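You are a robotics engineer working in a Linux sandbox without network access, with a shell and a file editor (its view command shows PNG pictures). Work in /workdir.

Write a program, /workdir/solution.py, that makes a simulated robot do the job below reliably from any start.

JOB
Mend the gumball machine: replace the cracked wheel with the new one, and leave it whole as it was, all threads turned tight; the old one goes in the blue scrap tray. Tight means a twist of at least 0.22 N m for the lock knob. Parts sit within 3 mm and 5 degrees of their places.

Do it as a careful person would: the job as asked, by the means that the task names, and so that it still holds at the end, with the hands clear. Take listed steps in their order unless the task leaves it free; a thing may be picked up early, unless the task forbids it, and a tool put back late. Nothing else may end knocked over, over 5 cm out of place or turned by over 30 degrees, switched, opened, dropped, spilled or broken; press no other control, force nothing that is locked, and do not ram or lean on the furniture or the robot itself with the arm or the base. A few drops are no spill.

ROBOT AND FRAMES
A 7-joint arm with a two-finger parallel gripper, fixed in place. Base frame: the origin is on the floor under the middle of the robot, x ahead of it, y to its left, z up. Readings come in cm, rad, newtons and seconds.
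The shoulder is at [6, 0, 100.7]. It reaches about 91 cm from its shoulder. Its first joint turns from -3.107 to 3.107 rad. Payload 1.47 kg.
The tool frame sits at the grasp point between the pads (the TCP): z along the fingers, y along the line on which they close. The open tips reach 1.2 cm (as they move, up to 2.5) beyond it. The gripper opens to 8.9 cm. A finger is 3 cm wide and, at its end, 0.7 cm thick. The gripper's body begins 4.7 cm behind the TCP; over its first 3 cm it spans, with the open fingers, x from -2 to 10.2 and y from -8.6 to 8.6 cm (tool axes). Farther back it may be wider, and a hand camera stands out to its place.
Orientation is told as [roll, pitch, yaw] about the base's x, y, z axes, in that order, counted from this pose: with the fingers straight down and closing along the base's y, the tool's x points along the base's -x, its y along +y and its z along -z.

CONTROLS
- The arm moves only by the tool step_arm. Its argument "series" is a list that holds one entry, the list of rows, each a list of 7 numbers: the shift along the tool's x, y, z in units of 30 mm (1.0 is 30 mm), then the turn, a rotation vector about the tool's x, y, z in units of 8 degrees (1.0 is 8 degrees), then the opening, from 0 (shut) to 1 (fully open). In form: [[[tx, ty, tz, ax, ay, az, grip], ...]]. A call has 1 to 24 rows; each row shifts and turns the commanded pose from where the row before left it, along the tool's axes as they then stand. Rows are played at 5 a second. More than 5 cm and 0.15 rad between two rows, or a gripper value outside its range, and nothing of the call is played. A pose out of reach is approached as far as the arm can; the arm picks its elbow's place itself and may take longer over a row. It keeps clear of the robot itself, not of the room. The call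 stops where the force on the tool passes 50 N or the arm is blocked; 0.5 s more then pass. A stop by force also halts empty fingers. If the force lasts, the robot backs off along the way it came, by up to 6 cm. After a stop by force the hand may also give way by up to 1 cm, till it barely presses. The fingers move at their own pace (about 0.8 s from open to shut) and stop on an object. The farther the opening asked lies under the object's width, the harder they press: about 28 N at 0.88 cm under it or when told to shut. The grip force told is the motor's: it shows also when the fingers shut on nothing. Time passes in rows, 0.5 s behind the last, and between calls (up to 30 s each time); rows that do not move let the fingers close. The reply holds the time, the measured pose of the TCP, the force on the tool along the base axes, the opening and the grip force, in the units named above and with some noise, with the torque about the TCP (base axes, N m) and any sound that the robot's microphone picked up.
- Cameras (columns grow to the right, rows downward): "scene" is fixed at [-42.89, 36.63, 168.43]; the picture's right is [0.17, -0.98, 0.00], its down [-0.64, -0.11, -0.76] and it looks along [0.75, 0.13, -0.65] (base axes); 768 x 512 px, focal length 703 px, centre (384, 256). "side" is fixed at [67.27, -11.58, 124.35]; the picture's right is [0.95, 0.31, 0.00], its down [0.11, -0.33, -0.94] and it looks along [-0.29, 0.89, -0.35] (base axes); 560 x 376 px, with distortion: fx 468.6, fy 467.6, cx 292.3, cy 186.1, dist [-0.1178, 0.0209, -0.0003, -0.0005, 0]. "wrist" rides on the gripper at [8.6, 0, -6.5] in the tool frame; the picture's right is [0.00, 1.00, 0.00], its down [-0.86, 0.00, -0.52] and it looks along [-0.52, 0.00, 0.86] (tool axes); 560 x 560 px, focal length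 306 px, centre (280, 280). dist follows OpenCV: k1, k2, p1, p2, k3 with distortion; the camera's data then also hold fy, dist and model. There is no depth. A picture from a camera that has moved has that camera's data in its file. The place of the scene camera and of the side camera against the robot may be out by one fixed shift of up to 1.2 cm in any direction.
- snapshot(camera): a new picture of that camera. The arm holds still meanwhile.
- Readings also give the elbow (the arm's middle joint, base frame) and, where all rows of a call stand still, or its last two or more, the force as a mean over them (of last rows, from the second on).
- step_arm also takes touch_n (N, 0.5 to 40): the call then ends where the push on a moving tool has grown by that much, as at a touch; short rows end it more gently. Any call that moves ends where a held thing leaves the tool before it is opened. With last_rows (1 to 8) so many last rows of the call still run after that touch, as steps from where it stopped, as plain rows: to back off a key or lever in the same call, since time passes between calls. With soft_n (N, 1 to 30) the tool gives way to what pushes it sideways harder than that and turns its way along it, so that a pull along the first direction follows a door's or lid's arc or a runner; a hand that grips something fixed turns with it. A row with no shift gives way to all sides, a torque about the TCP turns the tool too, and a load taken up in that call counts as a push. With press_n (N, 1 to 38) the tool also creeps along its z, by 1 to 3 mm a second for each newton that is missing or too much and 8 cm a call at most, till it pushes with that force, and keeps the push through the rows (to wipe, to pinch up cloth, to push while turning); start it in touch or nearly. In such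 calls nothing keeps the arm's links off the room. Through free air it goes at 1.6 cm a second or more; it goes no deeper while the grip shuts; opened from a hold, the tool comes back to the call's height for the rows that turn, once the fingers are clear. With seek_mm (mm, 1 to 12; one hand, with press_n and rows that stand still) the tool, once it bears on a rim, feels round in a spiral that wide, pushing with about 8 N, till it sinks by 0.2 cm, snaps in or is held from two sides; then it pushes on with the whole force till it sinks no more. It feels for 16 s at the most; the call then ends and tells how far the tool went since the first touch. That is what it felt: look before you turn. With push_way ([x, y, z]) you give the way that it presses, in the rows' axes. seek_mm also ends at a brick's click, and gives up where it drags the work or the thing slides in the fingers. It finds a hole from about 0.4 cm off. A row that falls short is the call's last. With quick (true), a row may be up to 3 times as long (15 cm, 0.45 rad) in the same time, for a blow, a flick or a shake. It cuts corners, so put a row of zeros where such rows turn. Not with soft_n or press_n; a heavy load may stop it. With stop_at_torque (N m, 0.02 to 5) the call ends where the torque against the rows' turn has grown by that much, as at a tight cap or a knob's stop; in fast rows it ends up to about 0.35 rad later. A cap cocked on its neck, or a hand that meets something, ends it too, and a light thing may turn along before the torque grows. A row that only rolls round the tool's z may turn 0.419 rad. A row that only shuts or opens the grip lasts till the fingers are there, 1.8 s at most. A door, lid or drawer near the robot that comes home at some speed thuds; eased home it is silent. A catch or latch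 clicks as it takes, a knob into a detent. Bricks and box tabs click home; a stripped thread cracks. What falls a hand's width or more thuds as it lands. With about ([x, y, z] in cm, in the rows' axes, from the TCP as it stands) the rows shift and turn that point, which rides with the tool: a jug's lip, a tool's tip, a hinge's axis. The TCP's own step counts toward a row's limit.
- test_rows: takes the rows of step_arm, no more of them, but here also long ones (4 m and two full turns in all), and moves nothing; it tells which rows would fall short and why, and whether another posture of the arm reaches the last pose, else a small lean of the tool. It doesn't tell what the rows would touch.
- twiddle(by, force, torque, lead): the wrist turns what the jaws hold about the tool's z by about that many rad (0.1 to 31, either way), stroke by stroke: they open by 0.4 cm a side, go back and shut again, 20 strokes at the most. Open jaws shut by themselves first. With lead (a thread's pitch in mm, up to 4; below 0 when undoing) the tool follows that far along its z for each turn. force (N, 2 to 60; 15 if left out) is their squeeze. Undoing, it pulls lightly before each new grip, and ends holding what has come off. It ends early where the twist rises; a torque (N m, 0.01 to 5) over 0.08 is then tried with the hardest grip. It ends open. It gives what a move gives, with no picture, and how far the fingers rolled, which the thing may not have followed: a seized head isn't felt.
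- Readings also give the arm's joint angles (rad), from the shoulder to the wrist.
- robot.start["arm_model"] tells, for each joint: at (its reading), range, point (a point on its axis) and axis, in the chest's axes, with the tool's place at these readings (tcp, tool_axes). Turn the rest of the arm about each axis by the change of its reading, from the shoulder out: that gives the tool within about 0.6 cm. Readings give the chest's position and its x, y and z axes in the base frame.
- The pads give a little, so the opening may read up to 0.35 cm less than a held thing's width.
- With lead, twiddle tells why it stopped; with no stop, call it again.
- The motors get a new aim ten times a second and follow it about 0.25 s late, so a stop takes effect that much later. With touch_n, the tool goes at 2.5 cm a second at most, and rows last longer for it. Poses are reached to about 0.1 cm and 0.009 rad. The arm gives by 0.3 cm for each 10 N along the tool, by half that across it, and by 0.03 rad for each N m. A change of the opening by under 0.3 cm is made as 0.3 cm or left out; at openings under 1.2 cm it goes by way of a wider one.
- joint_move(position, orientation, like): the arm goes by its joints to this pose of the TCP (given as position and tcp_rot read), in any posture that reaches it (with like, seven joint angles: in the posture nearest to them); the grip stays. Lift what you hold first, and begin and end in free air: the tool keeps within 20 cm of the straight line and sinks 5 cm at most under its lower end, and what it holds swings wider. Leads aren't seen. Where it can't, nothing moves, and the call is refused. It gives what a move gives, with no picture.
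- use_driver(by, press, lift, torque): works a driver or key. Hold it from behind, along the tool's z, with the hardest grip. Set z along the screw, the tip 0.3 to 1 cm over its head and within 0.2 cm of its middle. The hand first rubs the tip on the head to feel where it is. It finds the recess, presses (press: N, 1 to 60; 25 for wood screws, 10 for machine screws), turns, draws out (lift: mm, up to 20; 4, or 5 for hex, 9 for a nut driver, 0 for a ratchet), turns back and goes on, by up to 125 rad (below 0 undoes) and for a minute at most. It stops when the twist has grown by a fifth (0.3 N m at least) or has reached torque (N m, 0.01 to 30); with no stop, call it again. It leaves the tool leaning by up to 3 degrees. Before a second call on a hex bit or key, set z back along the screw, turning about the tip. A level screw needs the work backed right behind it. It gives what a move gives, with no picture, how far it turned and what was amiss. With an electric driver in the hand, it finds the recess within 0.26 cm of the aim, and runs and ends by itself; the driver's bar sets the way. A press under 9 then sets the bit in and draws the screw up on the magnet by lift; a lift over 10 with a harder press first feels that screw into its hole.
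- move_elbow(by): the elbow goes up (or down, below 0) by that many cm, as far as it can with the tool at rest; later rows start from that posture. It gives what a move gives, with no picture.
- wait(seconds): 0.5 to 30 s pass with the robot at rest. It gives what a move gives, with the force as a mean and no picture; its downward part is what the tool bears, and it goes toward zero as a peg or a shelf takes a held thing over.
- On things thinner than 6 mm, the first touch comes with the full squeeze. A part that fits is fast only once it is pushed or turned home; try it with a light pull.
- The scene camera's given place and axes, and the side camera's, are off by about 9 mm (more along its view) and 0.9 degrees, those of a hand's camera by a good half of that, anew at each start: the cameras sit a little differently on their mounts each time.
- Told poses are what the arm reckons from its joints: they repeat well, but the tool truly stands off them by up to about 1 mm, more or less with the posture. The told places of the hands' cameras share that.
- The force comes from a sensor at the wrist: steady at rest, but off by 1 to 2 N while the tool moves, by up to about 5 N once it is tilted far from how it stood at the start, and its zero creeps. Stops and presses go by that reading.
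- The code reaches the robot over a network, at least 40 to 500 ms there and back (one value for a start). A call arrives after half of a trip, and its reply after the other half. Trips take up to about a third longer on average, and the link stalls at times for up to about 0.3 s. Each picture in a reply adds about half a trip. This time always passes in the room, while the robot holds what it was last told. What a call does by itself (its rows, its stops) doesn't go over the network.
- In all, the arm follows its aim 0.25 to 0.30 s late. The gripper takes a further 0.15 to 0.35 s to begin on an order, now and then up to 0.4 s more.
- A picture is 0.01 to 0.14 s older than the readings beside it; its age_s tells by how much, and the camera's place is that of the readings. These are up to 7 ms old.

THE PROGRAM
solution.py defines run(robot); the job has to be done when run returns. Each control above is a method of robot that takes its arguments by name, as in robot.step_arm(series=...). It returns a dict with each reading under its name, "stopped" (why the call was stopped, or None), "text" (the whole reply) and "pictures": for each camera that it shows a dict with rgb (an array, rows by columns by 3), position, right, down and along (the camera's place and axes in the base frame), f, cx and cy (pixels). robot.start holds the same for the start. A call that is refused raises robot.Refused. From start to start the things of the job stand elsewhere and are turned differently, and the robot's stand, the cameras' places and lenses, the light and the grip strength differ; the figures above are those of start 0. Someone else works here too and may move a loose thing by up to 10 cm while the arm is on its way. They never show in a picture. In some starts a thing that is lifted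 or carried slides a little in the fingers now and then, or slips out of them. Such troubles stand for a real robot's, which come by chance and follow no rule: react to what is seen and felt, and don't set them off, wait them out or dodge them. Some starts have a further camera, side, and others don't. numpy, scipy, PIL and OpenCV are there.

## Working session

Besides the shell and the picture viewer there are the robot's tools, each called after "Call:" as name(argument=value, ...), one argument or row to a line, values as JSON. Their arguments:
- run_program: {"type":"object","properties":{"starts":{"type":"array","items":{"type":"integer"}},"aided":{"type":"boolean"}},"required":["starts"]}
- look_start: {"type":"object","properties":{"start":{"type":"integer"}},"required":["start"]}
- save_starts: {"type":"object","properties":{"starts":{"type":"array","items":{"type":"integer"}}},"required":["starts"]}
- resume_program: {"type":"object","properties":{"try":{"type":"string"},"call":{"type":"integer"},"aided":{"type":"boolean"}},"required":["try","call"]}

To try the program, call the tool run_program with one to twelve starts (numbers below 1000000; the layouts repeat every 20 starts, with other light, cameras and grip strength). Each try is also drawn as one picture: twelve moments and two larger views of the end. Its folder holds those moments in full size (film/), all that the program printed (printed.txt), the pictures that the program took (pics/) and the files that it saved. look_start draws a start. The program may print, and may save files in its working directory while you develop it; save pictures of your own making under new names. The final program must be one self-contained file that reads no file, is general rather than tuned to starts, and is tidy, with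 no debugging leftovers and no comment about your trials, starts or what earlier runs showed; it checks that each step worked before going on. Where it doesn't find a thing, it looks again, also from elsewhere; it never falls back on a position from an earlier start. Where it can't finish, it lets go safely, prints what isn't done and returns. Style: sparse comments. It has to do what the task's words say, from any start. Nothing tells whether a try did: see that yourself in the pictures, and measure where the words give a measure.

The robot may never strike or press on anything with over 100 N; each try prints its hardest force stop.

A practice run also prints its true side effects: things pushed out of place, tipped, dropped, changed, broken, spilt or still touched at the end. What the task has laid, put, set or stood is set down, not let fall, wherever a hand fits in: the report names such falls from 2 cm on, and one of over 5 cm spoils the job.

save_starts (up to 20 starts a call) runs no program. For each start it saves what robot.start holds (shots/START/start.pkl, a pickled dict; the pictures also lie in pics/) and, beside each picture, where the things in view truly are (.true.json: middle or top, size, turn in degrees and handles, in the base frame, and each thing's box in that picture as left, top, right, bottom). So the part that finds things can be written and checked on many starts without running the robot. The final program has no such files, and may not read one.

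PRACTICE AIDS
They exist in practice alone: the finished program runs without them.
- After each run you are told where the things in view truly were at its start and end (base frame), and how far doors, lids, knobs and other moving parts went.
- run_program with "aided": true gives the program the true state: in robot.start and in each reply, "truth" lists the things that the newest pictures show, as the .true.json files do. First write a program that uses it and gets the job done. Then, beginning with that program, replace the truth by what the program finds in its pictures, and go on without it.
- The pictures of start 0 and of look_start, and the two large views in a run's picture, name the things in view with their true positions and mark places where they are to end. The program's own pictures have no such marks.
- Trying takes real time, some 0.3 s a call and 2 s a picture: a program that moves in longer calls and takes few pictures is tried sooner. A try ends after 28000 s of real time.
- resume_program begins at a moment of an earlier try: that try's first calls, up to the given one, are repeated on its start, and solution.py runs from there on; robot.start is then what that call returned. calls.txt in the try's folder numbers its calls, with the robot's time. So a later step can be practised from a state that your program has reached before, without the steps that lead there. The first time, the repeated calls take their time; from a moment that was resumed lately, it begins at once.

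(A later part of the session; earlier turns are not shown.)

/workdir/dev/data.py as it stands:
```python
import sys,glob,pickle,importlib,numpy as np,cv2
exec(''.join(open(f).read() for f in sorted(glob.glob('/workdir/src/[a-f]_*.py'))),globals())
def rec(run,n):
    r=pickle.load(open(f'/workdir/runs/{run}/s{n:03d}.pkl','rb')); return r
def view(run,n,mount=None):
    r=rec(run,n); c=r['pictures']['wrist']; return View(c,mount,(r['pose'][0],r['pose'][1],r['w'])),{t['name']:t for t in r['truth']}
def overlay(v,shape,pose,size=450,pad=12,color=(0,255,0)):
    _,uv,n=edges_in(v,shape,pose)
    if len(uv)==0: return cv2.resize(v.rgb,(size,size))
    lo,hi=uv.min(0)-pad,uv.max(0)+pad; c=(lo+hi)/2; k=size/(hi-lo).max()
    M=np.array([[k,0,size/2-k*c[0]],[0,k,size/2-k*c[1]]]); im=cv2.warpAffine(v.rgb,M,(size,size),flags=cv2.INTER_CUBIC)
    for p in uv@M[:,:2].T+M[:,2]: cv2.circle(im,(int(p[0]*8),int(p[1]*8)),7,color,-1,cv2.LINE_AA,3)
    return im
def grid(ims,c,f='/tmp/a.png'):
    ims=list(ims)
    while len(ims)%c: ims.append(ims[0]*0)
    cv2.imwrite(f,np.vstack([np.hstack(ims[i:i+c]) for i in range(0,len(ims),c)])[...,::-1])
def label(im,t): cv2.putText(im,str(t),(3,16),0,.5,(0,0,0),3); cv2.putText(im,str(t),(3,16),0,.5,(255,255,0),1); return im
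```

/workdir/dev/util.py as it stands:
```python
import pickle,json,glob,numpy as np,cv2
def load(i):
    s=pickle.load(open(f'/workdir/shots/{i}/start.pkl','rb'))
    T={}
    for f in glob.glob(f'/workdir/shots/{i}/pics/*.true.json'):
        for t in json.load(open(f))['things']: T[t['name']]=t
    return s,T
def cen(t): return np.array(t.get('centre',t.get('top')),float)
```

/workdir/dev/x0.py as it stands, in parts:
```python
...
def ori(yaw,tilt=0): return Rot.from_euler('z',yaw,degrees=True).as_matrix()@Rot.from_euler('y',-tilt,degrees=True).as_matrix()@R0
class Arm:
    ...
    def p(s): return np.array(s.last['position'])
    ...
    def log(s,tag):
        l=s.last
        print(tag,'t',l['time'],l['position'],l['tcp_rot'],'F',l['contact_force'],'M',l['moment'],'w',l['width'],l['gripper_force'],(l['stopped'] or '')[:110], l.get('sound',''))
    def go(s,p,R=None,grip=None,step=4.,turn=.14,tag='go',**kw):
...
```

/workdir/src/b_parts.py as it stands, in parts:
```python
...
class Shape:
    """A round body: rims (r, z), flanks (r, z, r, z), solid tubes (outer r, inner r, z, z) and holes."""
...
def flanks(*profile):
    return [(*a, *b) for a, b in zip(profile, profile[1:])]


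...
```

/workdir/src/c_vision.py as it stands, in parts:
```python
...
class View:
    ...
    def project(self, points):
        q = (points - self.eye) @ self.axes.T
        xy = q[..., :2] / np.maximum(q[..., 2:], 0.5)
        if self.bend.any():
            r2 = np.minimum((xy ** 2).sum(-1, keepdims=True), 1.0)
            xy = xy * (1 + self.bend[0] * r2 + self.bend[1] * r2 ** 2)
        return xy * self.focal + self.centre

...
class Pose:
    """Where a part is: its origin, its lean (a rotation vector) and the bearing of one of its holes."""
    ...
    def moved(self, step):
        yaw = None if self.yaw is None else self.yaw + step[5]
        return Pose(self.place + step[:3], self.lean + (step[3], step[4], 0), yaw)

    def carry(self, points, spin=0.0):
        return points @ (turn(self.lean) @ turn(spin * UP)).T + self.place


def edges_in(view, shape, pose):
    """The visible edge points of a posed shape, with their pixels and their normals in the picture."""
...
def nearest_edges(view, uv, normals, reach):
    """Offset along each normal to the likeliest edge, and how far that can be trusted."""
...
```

View /tmp/b.png

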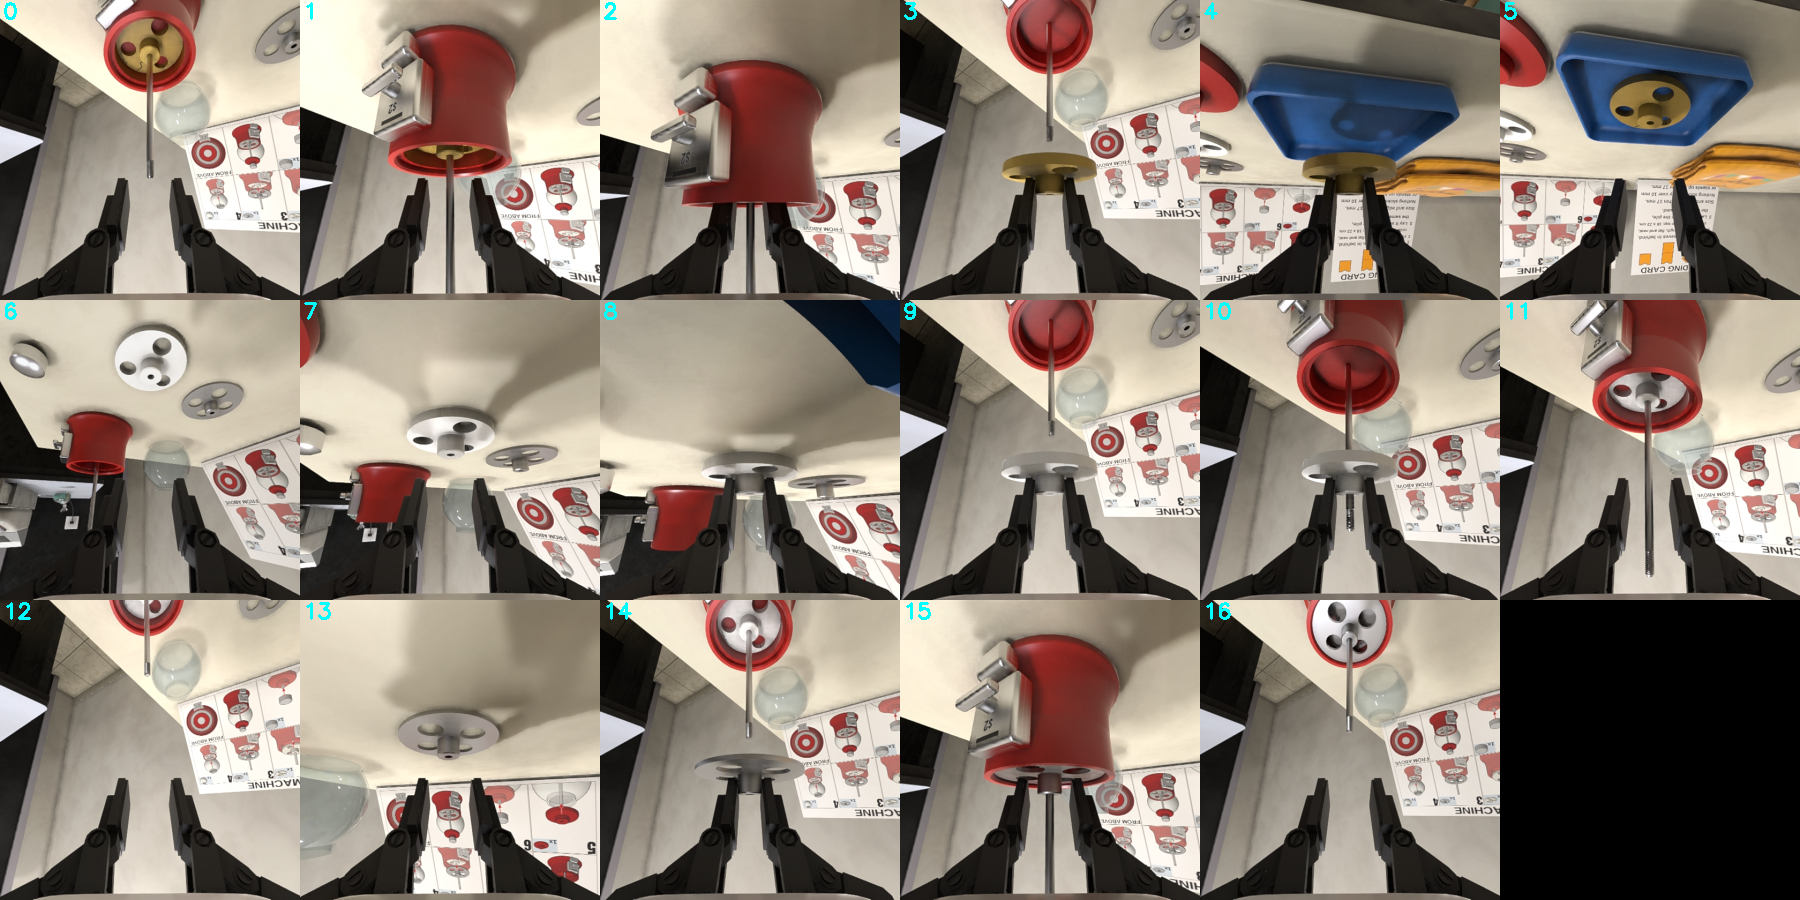

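View /tmp/a.png

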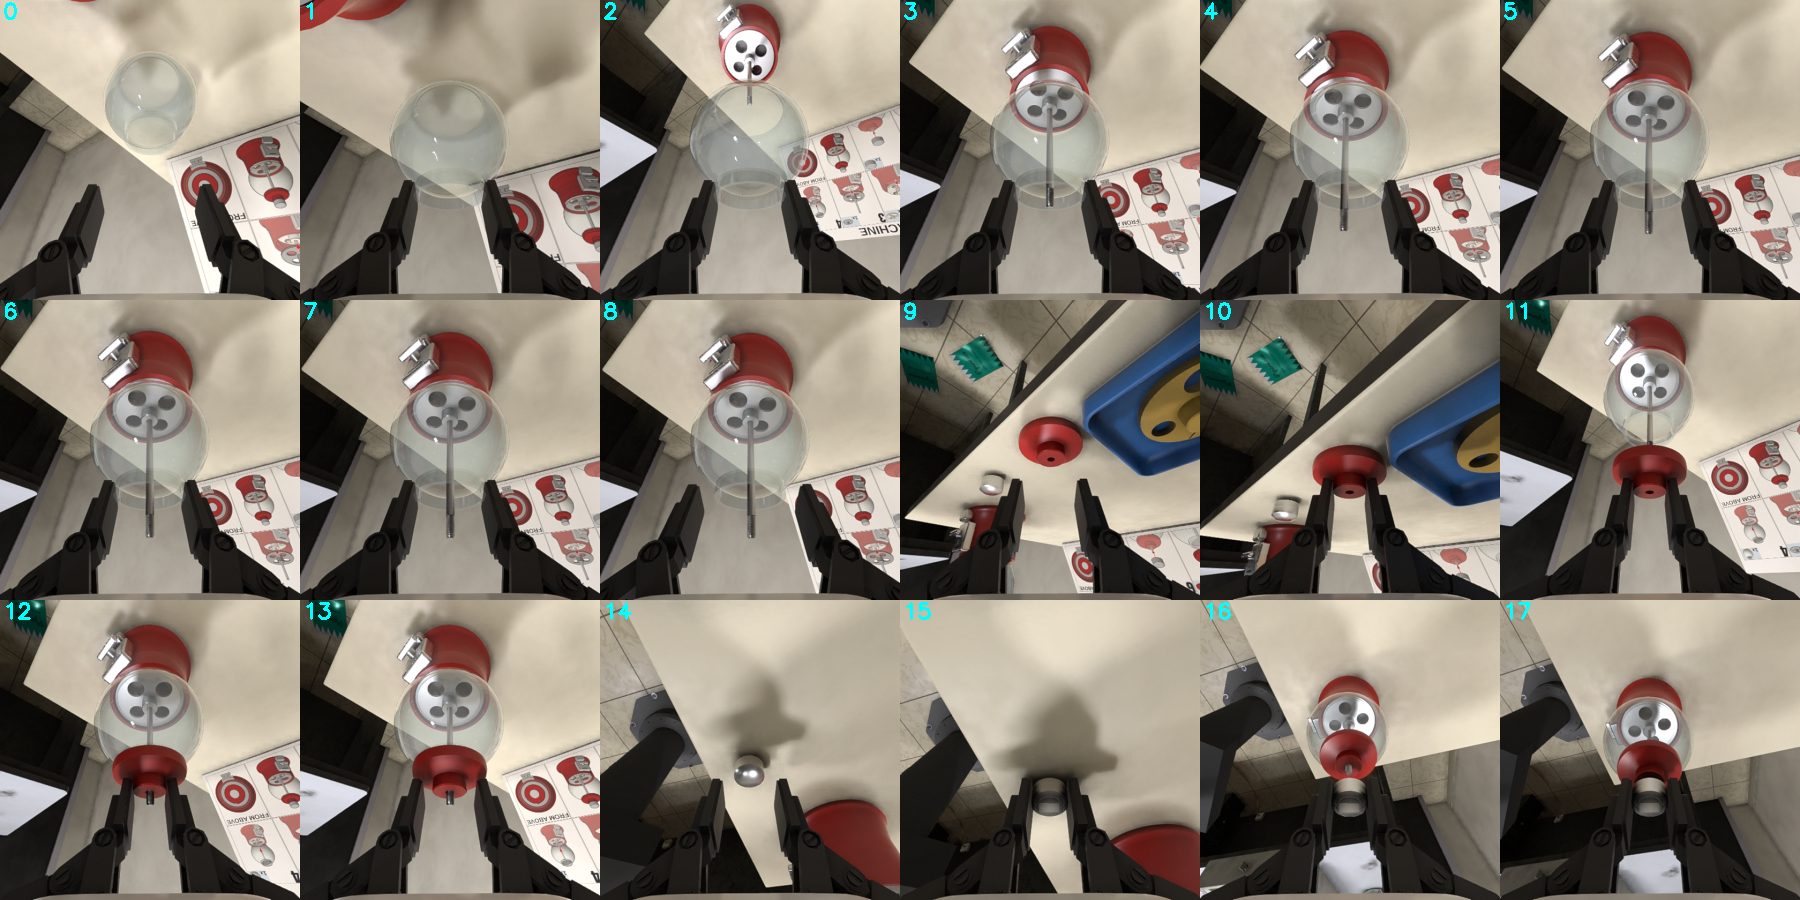

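```bash
cd /workdir; cat > dev/bundle.py <<'E'
import sys; sys.path.insert(0,'/workdir/dev')
from data import *
from scipy.spatial import cKDTree
import json,os
P0=dict(b_r0=5.75,b_z0=0.1,b_z1=0.6,b_r1=5.3,b_r2=4.85,b_r3=4.6,b_r4=4.5,b_rz=7.4,b_ri=4.15,rod=.27,
 w_r=3.5,w_t=.6,w_h=1.0,w_top=2.,w_b=.32,w_a=2.25,w_hr=.75,
 f_r=4.,f_t=.3,f_h=.85,f_top=1.7,f_b=.32,f_a=2.3,f_hr=.8,
 l_r=2.9,l_z=.7,l_r2=2.7,l_z2=1.0,l_h=1.2,l_top=2.1,l_b=.32,l_hz=1.2,
 k_r=1.3,k_z0=.3,k_z1=1.8,
 g_r=5.15,g_z=4.3,g_n=2.5,g_top=9.8,g_b=3.9)
def shapes(p):
    class q: pass
    q.__dict__
    for k,v in p.items(): setattr(q,k,v)
    S={}
    S['body']=Shape([(q.b_r0,q.b_z0),(q.b_r4,q.b_rz),(q.b_ri,q.b_rz)],
      flanks((q.b_r0,q.b_z0),(q.b_r0,q.b_z1),(q.b_r1,1.5),(q.b_r2,2.7),(q.b_r3,3.9),(q.b_r4,5.1),(q.b_r4,q.b_rz))+[(q.rod,8.6,q.rod,19.3)],
      [(q.b_r0,0,0,q.b_z1),(q.b_r1+.15,0,0,1.1),(q.b_r1,0,0,1.5),(q.b_r2+.2,0,0,2.1),(q.b_r2,0,0,2.7),(q.b_r3,0,0,3.9),(q.b_r4,0,0,4.6),(q.b_r4,q.b_ri,4.5,q.b_rz)])
    for n,c,cnt in (('wheel','w',3),('baffle','f',4)):
        g=lambda k:p[c+'_'+k]
        S[n]=Shape([(g('r'),0),(g('r'),g('t')),(g('h'),g('top')),(g('b'),g('top'))],[(g('r'),0,g('r'),g('t')),(g('h'),g('t'),g('h'),g('top'))],
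          [(g('r'),0,0,g('t')),(g('h'),0,g('t')-.1,g('top'))],(cnt,g('a'),g('hr'),g('t')))
    S['lid']=Shape([(q.l_r,0),(q.l_h,q.l_top),(q.l_b,q.l_top)],flanks((q.l_r,0),(q.l_r,q.l_z))+flanks(*[(q.l_r-(q.l_r-q.l_r2)*(1-np.cos(a))/(1-np.cos(1.2)),q.l_z+(q.l_z2-q.l_z)*np.sin(a)/np.sin(1.2)) for a in np.linspace(0,1.2,5)])+[(q.l_h,q.l_hz,q.l_h,q.l_top)],
      [(q.l_r,0,0,q.l_z),(q.l_r2,0,0,q.l_z2),(q.l_h,0,1,q.l_top)])
    S['knob']=Shape([(q.k_r,q.k_z0),(q.k_r,q.k_z1)],[(q.k_r,q.k_z0,q.k_r,q.k_z1)],[(q.k_r,0,q.k_z0,q.k_z1)])
    S['globe']=Shape([(q.g_n,q.g_top),(q.g_b,0)],flanks(*[(q.g_r*np.cos(a),q.g_z+q.g_r*np.sin(a)) for a in np.linspace(-.7,1.05,30)])+[(q.g_n,8.9,q.g_n,q.g_top)],[])
    return S
NAME={'wheel':['new wheel','cracked wheel'],'baffle':['baffle plate'],'lid':['globe lid'],'knob':['lock knob'],'globe':['clear globe'],'body':['machine body']}
def tpose(t,kind):
    c=np.array(t['centre'],float); c[2]=t['foot_top_z'][0]
    if kind=='body':
        y=np.radians(t['yaw']); c[:2]+=0.5*np.array([-np.sin(y),np.cos(y)])
    return Pose(c,yaw=np.radians(t['yaw']) if kind in('wheel','baffle') else None)
E
cat > /tmp/t.py <<'E'
import sys; sys.path.insert(0,'/workdir/dev')
from bundle import *
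S=shapes(P0)
mount=np.array([0.009,-0.094,-0.222,-0.0036,0.0038,-0.0041])
ims=[]
for run,n,k,nm in [('003',12,'wheel',0),('011',6,'wheel',0),('011',7,'wheel',0),('011',5,'wheel',1),('011',13,'baffle',0),('011',16,'baffle',0),('012',9,'lid',0),('012',14,'knob',0),('012',0,'globe',0),('012',1,'globe',0),('011',1,'body',0),('011',3,'body',0)]:
    v,T=view(run+'_start6',n,mount); t=T[NAME[k][nm]]; print(run,n,t)
    ims.append(overlay(v,S[k],tpose(t,k),420))
grid(ims,4)
E
python3 /tmp/t.py
```

```text
003 12 {'name': 'new wheel', 'centre': [25.4, 56.8, 75.0], 'size': [7.0, 7.0, 2.0], 'yaw': -77.0, 'tilt': 0, 'foot_top_z': [74.0, 76.0]}
011 6 {'name': 'new wheel', 'centre': [25.4, 56.8, 75.0], 'size': [7.0, 7.0, 2.0], 'yaw': -77.0, 'tilt': 0, 'foot_top_z': [74.0, 76.0]}
011 7 {'name': 'new wheel', 'centre': [25.4, 56.8, 75.0], 'size': [7.0, 7.0, 2.0], 'yaw': -77.0, 'tilt': 0, 'foot_top_z': [74.0, 76.0]}
011 5 {'name': 'cracked wheel', 'centre': [8.8, 63.7, 75.4], 'size': [7.0, 7.0, 2.0], 'yaw': -1.0, 'tilt': 0, 'foot_top_z': [74.4, 76.4]}
011 13 {'name': 'baffle plate', 'centre': [34.6, 62.1, 74.9], 'size': [8.0, 8.0, 1.7], 'yaw': -30.0, 'tilt': 0, 'foot_top_z': [74.0, 75.7]}
011 16 {'name': 'baffle plate', 'centre': [35.4, 43.1, 81.5], 'size': [8.0, 8.0, 1.7], 'yaw': -46.0, 'tilt': 0, 'foot_top_z': [80.7, 82.4]}
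012 9 {'name': 'globe lid', 'centre': [13.4, 53.7, 75.0], 'size': [6.0, 6.0, 2.1], 'yaw': -45.0, 'tilt': 0, 'foot_top_z': [74.0, 76.1]}
012 14 {'name': 'lock knob', 'centre': [20.3, 46.6, 75.0], 'size': [2.7, 2.7, 2.0], 'yaw': -150.0, 'tilt': 0, 'foot_top_z': [74.0, 76.0]}
012 0 {'name': 'clear globe', 'centre': [48.2, 51.6, 78.9], 'size': [10.6, 10.6, 9.8], 'yaw': -45.0, 'tilt': 0, 'foot_top_z': [74.0, 83.8]}
012 1 {'name': 'clear globe', 'centre': [48.2, 51.5, 78.9], 'size': [10.6, 10.6, 9.8], 'yaw': -45.0, 'tilt': 0, 'foot_top_z': [74.0, 83.8]}
011 1 {'name': 'machine body', 'centre': [35.0, 42.8, 83.7], 'size': [11.6, 12.7, 19.4], 'yaw': -45.0, 'tilt': 0, 'foot_top_z': [74.0, 93.4]}
011 3 {'name': 'machine body', 'centre': [35.0, 42.7, 83.7], 'size': [11.6, 12.7, 19.4], 'yaw': -45.0, 'tilt': 0, 'foot_top_z': [74.0, 93.4]}
```

View /tmp/a.png

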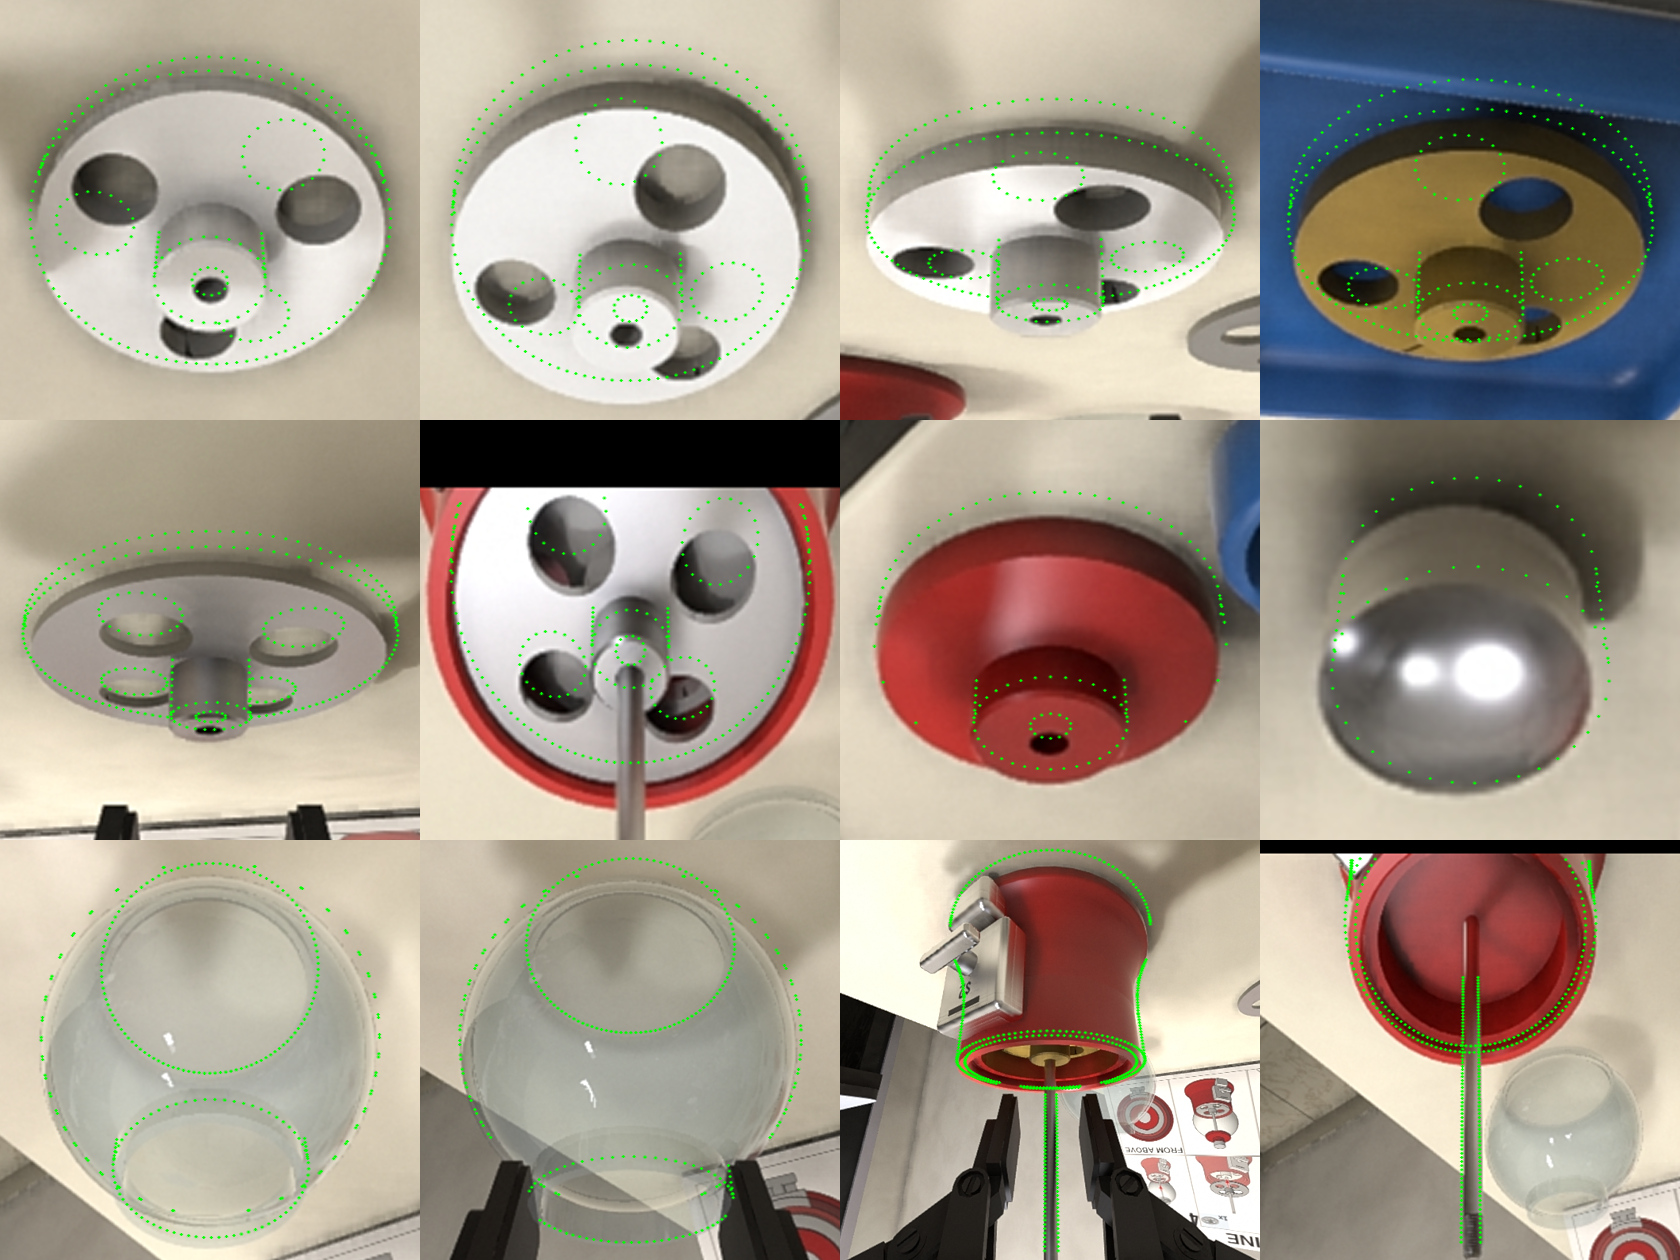

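```bash
cd /workdir; cat >> dev/bundle.py <<'E'
def tpose(t,kind):
    c=np.array(t['centre'],float); c[2]=t['foot_top_z'][0]
    if kind=='body':
        y=np.radians(t['yaw']); c[:2]+=0.5*np.array([-np.sin(y),np.cos(y)])
    return Pose(c,yaw=np.radians(t['yaw']-(30 if kind=='wheel' else 0)) if kind in('wheel','baffle') else None)
def bundle(obs,poses,mounts,P,freeP,reaches,psig=.05,verbose=True):
    """obs: (view,mountkey,kind,posekey)"""
    p0={k:(v.place.copy(),v.yaw) for k,v in poses.items()}
    pk=list(poses); mk=list(mounts)
    for reach in reaches:
        fp=freeP if reach<=3.5 else []
        N=len(fp)+4*len(pk)+6*len(mk); H=np.zeros((N,N)); g=np.zeros(N); S=shapes(P); dS=[shapes({**P,k:P[k]+.01}) for k in fp]
        tot=cnt=0
        for v,m,kind,key in obs:
            v.aim(mounts[m]); pose=poses[key]
            pts,uv,n=edges_in(v,S[kind],pose)
            if len(uv)<8: continue
            off,tr=nearest_edges(v,uv,n,reach); w=.5*tr/(1+(off/(.4*reach))**2)**2
            tot+=(tr*np.exp(-.5*off**2)).sum(); cnt+=len(uv)
            J=np.zeros((len(uv),N))
            for i,k in enumerate(fp):
                if {'b':'body','r':'body','w':'wheel','f':'baffle','l':'lid','k':'knob','g':'globe'}[k[0]]!=kind: continue
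                p2,uv2,n2=edges_in(v,dS[i][kind],pose); d,j=cKDTree(p2).query(pts)
                J[:,i]=np.where(d<.13,((uv2[j]-uv)*(n+n2[j]*np.sign((n*n2[j]).sum(1))[:,None])/2).sum(1)/.01,0)
            b=len(fp)+4*pk.index(key)
            for i,k in enumerate((0,1,2,5)):
                s=np.eye(6)[k]*1e-4; J[:,b+i]=((v.project(pose.moved(s).carry(pts,s[5]))-uv)*n).sum(1)/1e-4
            b=len(fp)+4*len(pk)+6*mk.index(m)
            for k in range(6):
                v.aim(mounts[m]+np.eye(6)[k]*1e-4); J[:,b+k]=((v.project(pose.carry(pts))-uv)*n).sum(1)/1e-4
            v.aim(mounts[m]); H+=J.T@(w[:,None]*J); g+=J.T@(w*off)
        for i in range(len(fp)): H[i,i]+=1/.05**2
        for i,k in enumerate(pk):
            b=len(fp)+4*i
            for j in range(3):
                s=psig/3 if j<2 else psig/6; H[b+j,b+j]+=s**-2; g[b+j]-=(poses[k].place[j]-p0[k][0][j])*s**-2
            H[b+3,b+3]+=100
        for i in range(len(mk)):
            b=len(fp)+4*len(pk)+6*i
            for j in range(6): H[b+j,b+j]+=MOUNT_SPREAD[j]**-2
        x=np.linalg.solve(H,g)
        for i,k in enumerate(fp): P[k]+=x[i]
        for i,k in enumerate(pk): b=len(fp)+4*i; poses[k]=poses[k].moved(np.r_[x[b:b+3],0,0,x[b+3]])
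        for i,k in enumerate(mk): b=len(fp)+4*len(pk)+6*i; mounts[k]=mounts[k]+x[b:b+6]
        if verbose: print(reach,round(tot/cnt,3),[mounts[k].round(4) for k in mk][:1])
    for v,m,kind,key in obs: v.aim(mounts[m])
    return p0
E
cat > dev/cal1.py <<'E'
import sys; sys.path.insert(0,'/workdir/dev')
from bundle import *
L=[('003',12,'wheel',0),('003',13,'wheel',0),('011',6,'wheel',0),('011',7,'wheel',0),('011',5,'wheel',1),('011',13,'baffle',0),('011',16,'baffle',0),('012',2,'baffle',0),('012',9,'lid',0),('012',14,'knob',0),('012',0,'globe',0),('012',1,'globe',0),('011',1,'body',0),('011',3,'body',0),('011',2,'body',0),('011',15,'body',0),('012',2,'body',0),('011',7,'baffle',0),('011',7,'body',0),('011',6,'body',0),('011',6,'baffle',0),('011',6,'knob',0),('012',9,'knob',0),('011',0,'baffle',0),('011',14,'globe',0)]
L+=[('003',n,k,0) for n in range(7) for k in ('body','lid','knob','globe')]+[('003',n,'wheel',0) for n in range(5)]
obs=[];poses={}
for run,n,k,nm in L:
    v,T=view(run+'_start6',n); t=T[NAME[k][nm]]; key=(run,NAME[k][nm],tuple(t['centre'])); poses.setdefault(key,tpose(t,k)); obs.append((v,6,k,key))
mounts={6:np.array([0.05,-0.45,-0.15,-0.0036,0.0038,-0.0041])}
P=dict(P0)
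p0=bundle(obs,poses,mounts,P,list(P),[8,6,5,4,4,3,3,3,3,2.5,2.5,2,2,2,2,2,1.5,1.5,1.5])
print({k:round(float(v),2) for k,v in P.items()})
for k in poses: print(k,(poses[k].place-p0[k][0]).round(2),None if p0[k][1] is None else np.degrees(poses[k].yaw-p0[k][1]).round(1))
S=shapes(P); pickle.dump((P,mounts),open('/tmp/P.pkl','wb'))
grid([overlay(obs[i][0],S[obs[i][2]],poses[obs[i][3]],420) for i in (0,3,5,8,9,10,12,13,41,42,43,44)],4)
E
time python3 dev/cal1.py
```

```text
8 0.251 [array([-1.500e-03, -4.299e-01, -2.941e-01, -3.800e-03,  2.000e-04,
       -3.400e-03])]
6 0.331 [array([-0.0457, -0.407 , -0.3715, -0.0046, -0.0028, -0.0029])]
5 0.392 [array([-0.0902, -0.3814, -0.4275, -0.0057, -0.0055, -0.0025])]
4 0.451 [array([-0.1211, -0.3644, -0.466 , -0.0066, -0.0073, -0.0022])]
4 0.482 [array([-0.1372, -0.3538, -0.5038, -0.0071, -0.0082, -0.0021])]
3 0.51 [array([-0.1443, -0.3444, -0.5762, -0.007 , -0.0085, -0.002 ])]
3 0.549 [array([-0.1504, -0.3455, -0.6383, -0.0066, -0.0088, -0.0018])]
3 0.585 [array([-0.1548, -0.3582, -0.6821, -0.006 , -0.0091, -0.0017])]
3 0.609 [array([-0.1546, -0.3756, -0.7118, -0.0052, -0.0092, -0.0016])]
2.5 0.627 [array([-0.1538, -0.3867, -0.7254, -0.0048, -0.0091, -0.0016])]
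2.5 0.635 [array([-0.1533, -0.3931, -0.7333, -0.0045, -0.0091, -0.0016])]
2 0.641 [array([-0.1545, -0.3969, -0.7349, -0.0043, -0.0091, -0.0016])]
2 0.642 [array([-0.1548, -0.3992, -0.7361, -0.0043, -0.0091, -0.0016])]
2 0.643 [array([-0.1549, -0.4007, -0.7368, -0.0042, -0.0091, -0.0016])]
2 0.643 [array([-0.155 , -0.4012, -0.7373, -0.0042, -0.0091, -0.0016])]
2 0.643 [array([-0.1554, -0.4012, -0.7372, -0.0042, -0.0091, -0.0016])]
1.5 0.641 [array([-0.156 , -0.4021, -0.7351, -0.0041, -0.0091, -0.0016])]
1.5 0.639 [array([-0.1563, -0.4025, -0.7348, -0.0041, -0.0091, -0.0016])]
1.5 0.639 [array([-0.1566, -0.4029, -0.7347, -0.0041, -0.0091, -0.0016])]
{'b_r0': 5.76, 'b_z0': 0.05, 'b_z1': 0.61, 'b_r1': 5.14, 'b_r2': 4.74, 'b_r3': 4.61, 'b_r4': 4.58, 'b_rz': 7.41, 'b_ri': 4.18, 'rod': 0.28, 'w_r': 3.51, 'w_t': 0.68, 'w_h': 1.08, 'w_top': 1.97, 'w_b': 0.3, 'w_a': 2.3, 'w_hr': 0.82, 'f_r': 3.98, 'f_t': 0.29, 'f_h': 0.86, 'f_top': 1.69, 'f_b': 0.3, 'f_a': 2.2, 'f_hr': 0.93, 'l_r': 2.96, 'l_z': 0.57, 'l_r2': 2.64, 'l_z2': 0.88, 'l_h': 1.24, 'l_top': 2.08, 'l_b': 0.31, 'l_hz': 1.2, 'k_r': 1.34, 'k_z0': 0.38, 'k_z1': 1.69, 'g_r': 5.28, 'g_z': 4.27, 'g_n': 2.59, 'g_top': 9.77, 'g_b': 3.96}
('003', 'new wheel', (25.4, 56.8, 75.0)) [-0.05  0.02 -0.01] 0.1
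('011', 'new wheel', (25.4, 56.8, 75.0)) [-0.04 -0.04 -0.  ] 0.3
('011', 'cracked wheel', (8.8, 63.7, 75.4)) [0.03 0.02 0.01] 0.3
('011', 'baffle plate', (34.6, 62.1, 74.9)) [ 0.03 -0.05  0.01] -0.2
('011', 'baffle plate', (35.4, 43.1, 81.5)) [-0.02  0.   -0.  ] 0.2
('012', 'baffle plate', (35.4, 43.1, 81.5)) [-0.01  0.   -0.  ] 0.6
('012', 'globe lid', (13.4, 53.7, 75.0)) [-0.01 -0.   -0.  ] None
('012', 'lock knob', (20.3, 46.6, 75.0)) [-0.01 -0.   -0.  ] None
('012', 'clear globe', (48.2, 51.6, 78.9)) [-0. -0. -0.] None
('012', 'clear globe', (48.2, 51.5, 78.9)) [ 0.   -0.01 -0.  ] None
('011', 'machine body', (35.0, 42.8, 83.7)) [-0.01 -0.04 -0.  ] None
('011', 'machine body', (35.0, 42.7, 83.7)) [-0.03  0.07  0.01] None
('012', 'machine body', (35.0, 42.7, 83.7)) [-0.01  0.04 -0.  ] None
('011', 'lock knob', (20.3, 46.6, 75.0)) [-0.   -0.01  0.  ] None
('011', 'clear globe', (48.2, 51.6, 78.9)) [0. 0. 0.] None
('003', 'machine body', (35.0, 42.8, 83.7)) [-0.01 -0.02 -0.  ] None
('003', 'globe lid', (35.3, 43.1, 91.3)) [0.   0.01 0.  ] None
('003', 'lock knob', (35.3, 43.1, 93.4)) [-0.01  0.02 -0.  ] None
('003', 'clear globe', (35.3, 43.1, 85.9)) [0.01 0.01 0.01] None
real	0m16.073s
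user	0m30.662s
sys	0m0.507s
```

View /tmp/a.png

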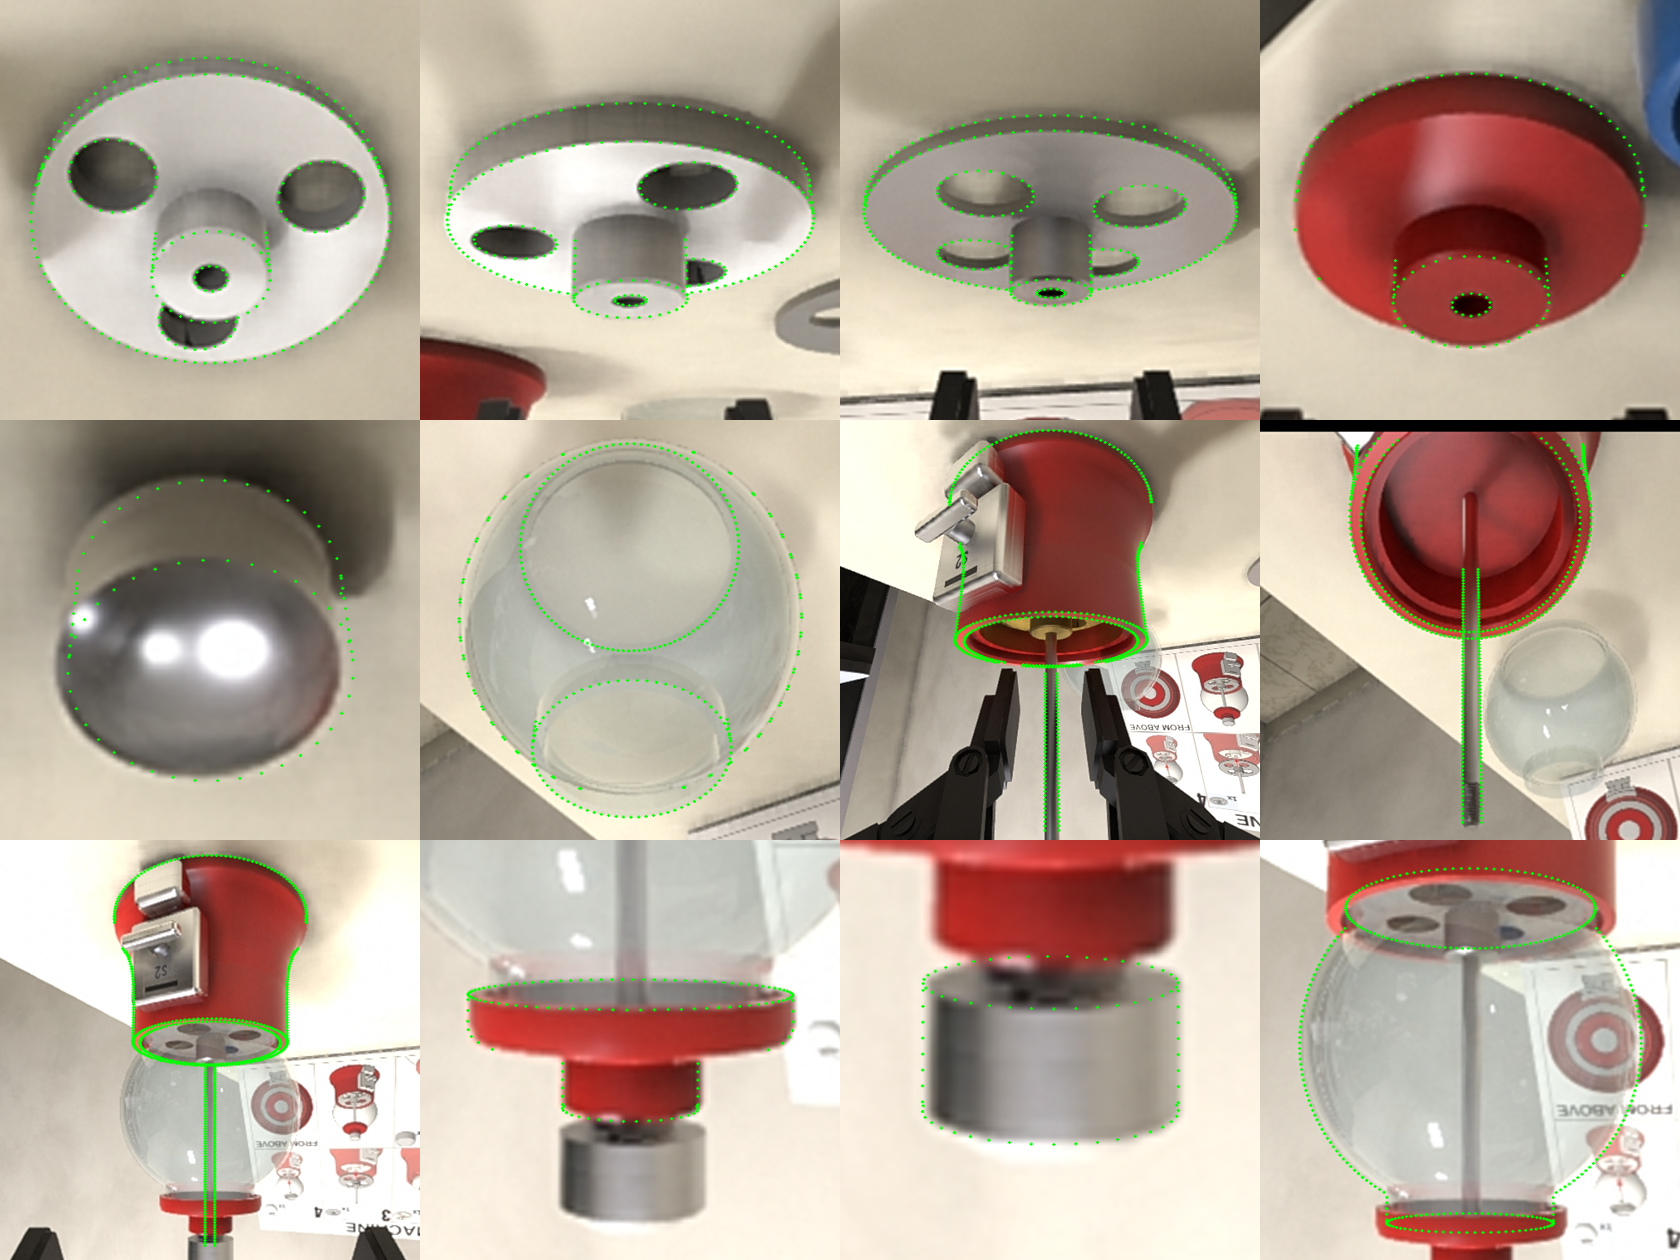

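```bash
cd /workdir; cat dev/e13.py dev/e14.py | head -90; python3 - <<'E'
import sys; sys.path.insert(0,'dev')
from util import *
for i in range(20):
    s,T=load(i); m=cen(T['lock knob']); d=m[:2]-[6,0]
    print(i,m,round(np.hypot(*d),1),round(np.degrees(np.arctan2(d[1],d[0]))),s['position'],np.round(s['joint angles'],1),s['chest position'], cen(T['new wheel'])[:2] if 'new wheel' in T else None)
E
```

```text
def run(robot):
    a=Arm(robot); a.grip=.45
    def kn(): return truth(a.last)['lock knob']['yaw'],truth(a.last)['machine body']['yaw']
    def roll(r,n,**k): a.last=robot.step_arm(series=[[[0,0,0,0,0,np.degrees(r)/8/n,a.grip]]*n],**k)
    def back(z,dx=0):
        a.grip=.45; a.jaw(.45); roll(-1.5-a.last['joint angles'][6],14); a.cp,a.cR=a.p,a.R
        R=ori(np.degrees(a.last['tcp_rot'][2])); a.go(np.array([35.34,43.15,z])+dx*R[:,0],R); a.jaw(0)
    def slow(n=24,d=.07):
        L=[]
        for i in range(n): roll(d,1); L.append(round(100*a.last['moment'][2]))
        print(L,kn(),a.last['contact_force'])
    print('slow'); back(95.4); slow()
    print('fast'); back(95.4); roll(3.2,8); print(a.last['moment'],kn())
    print('mid'); back(95.4); roll(2.4,24); print(a.last['moment'],kn())
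    print('deep'); back(94.3); slow()
    print('shallow'); back(96.1); slow()
    print('tw'); back(95.2); a.last=robot.twiddle(by=3,force=60,torque=.5); print(a.last['stopped'],kn())
    print('tw'); a.last=robot.twiddle(by=3,force=60,torque=.5); print(a.last['stopped'],kn())
    print('slow'); back(95.0); slow()
def run(robot):
    a=Arm(robot); a.grip=.45
    def kn(): return truth(a.last)['lock knob']['yaw']
    def roll(r,n,**k): a.last=robot.step_arm(series=[[[0,0,0,0,0,np.degrees(r)/8/n,a.grip]]*n],**k)
    a.jaw(.45); roll(1.8-a.last['joint angles'][6],14); a.cp,a.cR=a.p,a.R
    R=ori(np.degrees(a.last['tcp_rot'][2])); a.go(np.array([35.34,43.15,95.2]),R); z0=a.last['moment'][2]; a.jaw(0); print(z0,a.last['moment'],kn(),a.last['gripper_force'])
    L=[]
    for i in range(60): roll(-.05,1); L.append('%d:%d'%(kn(),-100*a.last['moment'][2]))
    print(' '.join(L))
0 [49.5 50.2 93.4] 66.4 49 [47.03, 25.29, 110.76] [ 0.5  0.   0.1  1.6 -0.   1.5 -2.6] [0.02, -0.0, 100.71] [38.5 60.1]
1 [53.  39.6 93.4] 61.5 40 [41.95, 25.68, 113.02] [ 0.6 -0.1 -0.   1.7 -0.   1.6 -2.5] [0.0, -0.0, 100.71] [46.5 51.1]
2 [38.9 39.6 93.4] 51.5 50 [36.03, 29.24, 113.62] [ 0.8 -0.2  0.   1.7  0.   1.6 -2.4] [-0.01, -0.0, 100.69] [30.4 49.9]
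3 [42.4 36.1 93.4] 51.3 45 [29.69, 39.59, 112.41] [ 1.  -0.   0.   1.6  0.   1.5 -2.1] [0.01, 0.01, 100.69] [26.  42.6]
4 [49.5 50.2 93.4] 66.4 49 [23.04, 30.98, 115.51] [ 1.1 -0.4 -0.   1.9  0.   1.6 -2.1] [0.0, -0.0, 100.69] [40.  61.2]
5 [49.5 29.  93.4] 52.3 34 [16.23, 43.35, 114.79] [ 1.3 -0.1  0.   1.6  0.   1.6 -1.8] [0.0, 0.0, 100.7] [36.2 36. ]
6 [35.3 43.1 93.4] 52.1 56 [21.34, 35.15, 113.3] [ 1.1 -0.3  0.   1.9  0.   1.6 -2. ] [-0.01, 0.0, 100.71] [25.4 56.8]
7 [42.4 43.1 93.4] 56.4 50 [28.54, 14.54, 120.27] [ 0.9 -0.6 -0.2  1.9 -0.1  1.9 -2.4] [0.0, 0.02, 100.69] [34.7 52.2]
8 [49.5 29.  93.4] 52.3 34 [31.66, -4.81, 118.73] [-1.5 -0.9  0.6  1.9  0.5  2.   2.2] [-0.01, 0.02, 100.72] [46.4 42.3]
9 [46.  46.7 93.4] 61.5 49 [21.82, 29.44, 109.64] [ 1.  -0.5  0.   2.1  0.   1.5 -2.1] [0.01, -0.0, 100.71] [35.2 58.6]
10 [46.  53.7 93.4] 67.0 53 [36.92, 38.59, 112.63] [ 0.9  0.1  0.   1.5 -0.   1.6 -2.2] [-0.0, 0.01, 100.68] [36.3 62.8]
11 [38.9 32.5 93.4] 46.2 45 [43.75, 10.66, 118.14] [ 1.6 -0.5 -0.9  1.6 -0.4  1.8 -2.5] [0.01, -0.0, 100.7] [18.7 43.1]
12 [38.9 46.7 93.4] 57.1 55 [27.31, 39.91, 110.42] [ 1.1 -0.1  0.   1.7 -0.   1.5 -2.1] [-0.0, -0.0, 100.68] [28.9 60.1]
13 [38.9 46.7 93.4] 57.1 55 [35.06, 40.29, 113.88] [ 0.9  0.1  0.   1.4  0.   1.6 -2.2] [-0.01, 0.0, 100.71] [29.3 55. ]
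14 [35.3 36.1 93.4] 46.5 51 [9.6, 41.87, 114.54] [ 1.5 -0.2  0.   1.7  0.   1.6 -1.7] [-0.01, -0.01, 100.7] [27.  45.4]
15 [35.3 43.1 93.4] 52.1 56 [29.76, 11.93, 116.78] [ 1.1 -0.7 -0.4  2.  -0.2  1.8 -2.4] [0.0, -0.01, 100.71] [32.2 58.3]
16 [46.  32.5 93.4] 51.5 39 [33.36, 24.03, 118.66] [ 0.7 -0.3 -0.   1.7 -0.   1.7 -2.4] [-0.0, 0.01, 100.7] [30.7 41.4]
17 [38.9 39.6 93.4] 51.5 50 [7.04, 37.51, 112.15] [ 1.5 -0.3  0.   1.9  0.   1.5 -1.6] [-0.0, 0.01, 100.7] [32.1 48.9]
18 [38.9 32.5 93.4] 46.2 45 [37.75, 9.78, 120.07] [ 1.5 -0.6 -0.7  1.7 -0.4  1.9 -2.4] [0.0, 0.0, 100.71] [27.9 47.4]
19 [53.  32.5 93.4] 57.1 35 [35.44, -4.77, 109.94] [-1.5 -1.   0.7  2.1  0.6  1.9  2.2] [-0.0, -0.02, 100.68] [39.2 38.7]
```

```bash
cd /workdir; cat > dev/e15.py <<'E'
def run(robot):
    a=Arm(robot); a.grip=.45
    k=np.array([45.96,53.74,0]); az=53
    def wd():
        d=k[:2]-[6,0]; d/=np.linalg.norm(d); w=a.p-24.7*a.R[:,2]-7.6*np.r_[d,0]; return round(np.linalg.norm(w-[6,0,100.7]),2), a.last['joint angles']
    def lean(t): return Rot.from_rotvec(np.radians(t)*np.array([np.sin(np.radians(az)),-np.cos(np.radians(az)),0])).as_matrix()
    R=ori(az-110)
    a.go(np.array([38,43,106.]),lean(12)@R,tag='a'); print(wd())
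    a.go(k+99*Z,lean(10)@R,tag='b'); print(wd()); tr(a,'knob')
    a.go(k+97*Z,lean(4)@R,tag='c',step=1); print(wd())
    a.go(k+95.2*Z,R,tag='d',step=.5); print(wd())
    a.last=robot.wait(seconds=1); a.log('w'); print(wd())
    print(robot.test_rows(series=[[[0,0,-.2,0,0,0,.45]]*10])['text'])
    a.last=robot.twiddle(by=-6,force=30,lead=-1); a.log('tw'); print(wd())
    a.go(k+95.9*Z,R,tag='e',step=.5); print(wd())
    a.go(k+96.6*Z,R,tag='f',step=.5); print(wd())
    a.go(k+97.4*Z,R,tag='g',step=.5); print(wd())
    a.go(k+100*Z,lean(12)@R,tag='h',step=.5); print(wd())
E
cat dev/x0.py dev/e15.py > solution.py
```

```text
(no output)
```

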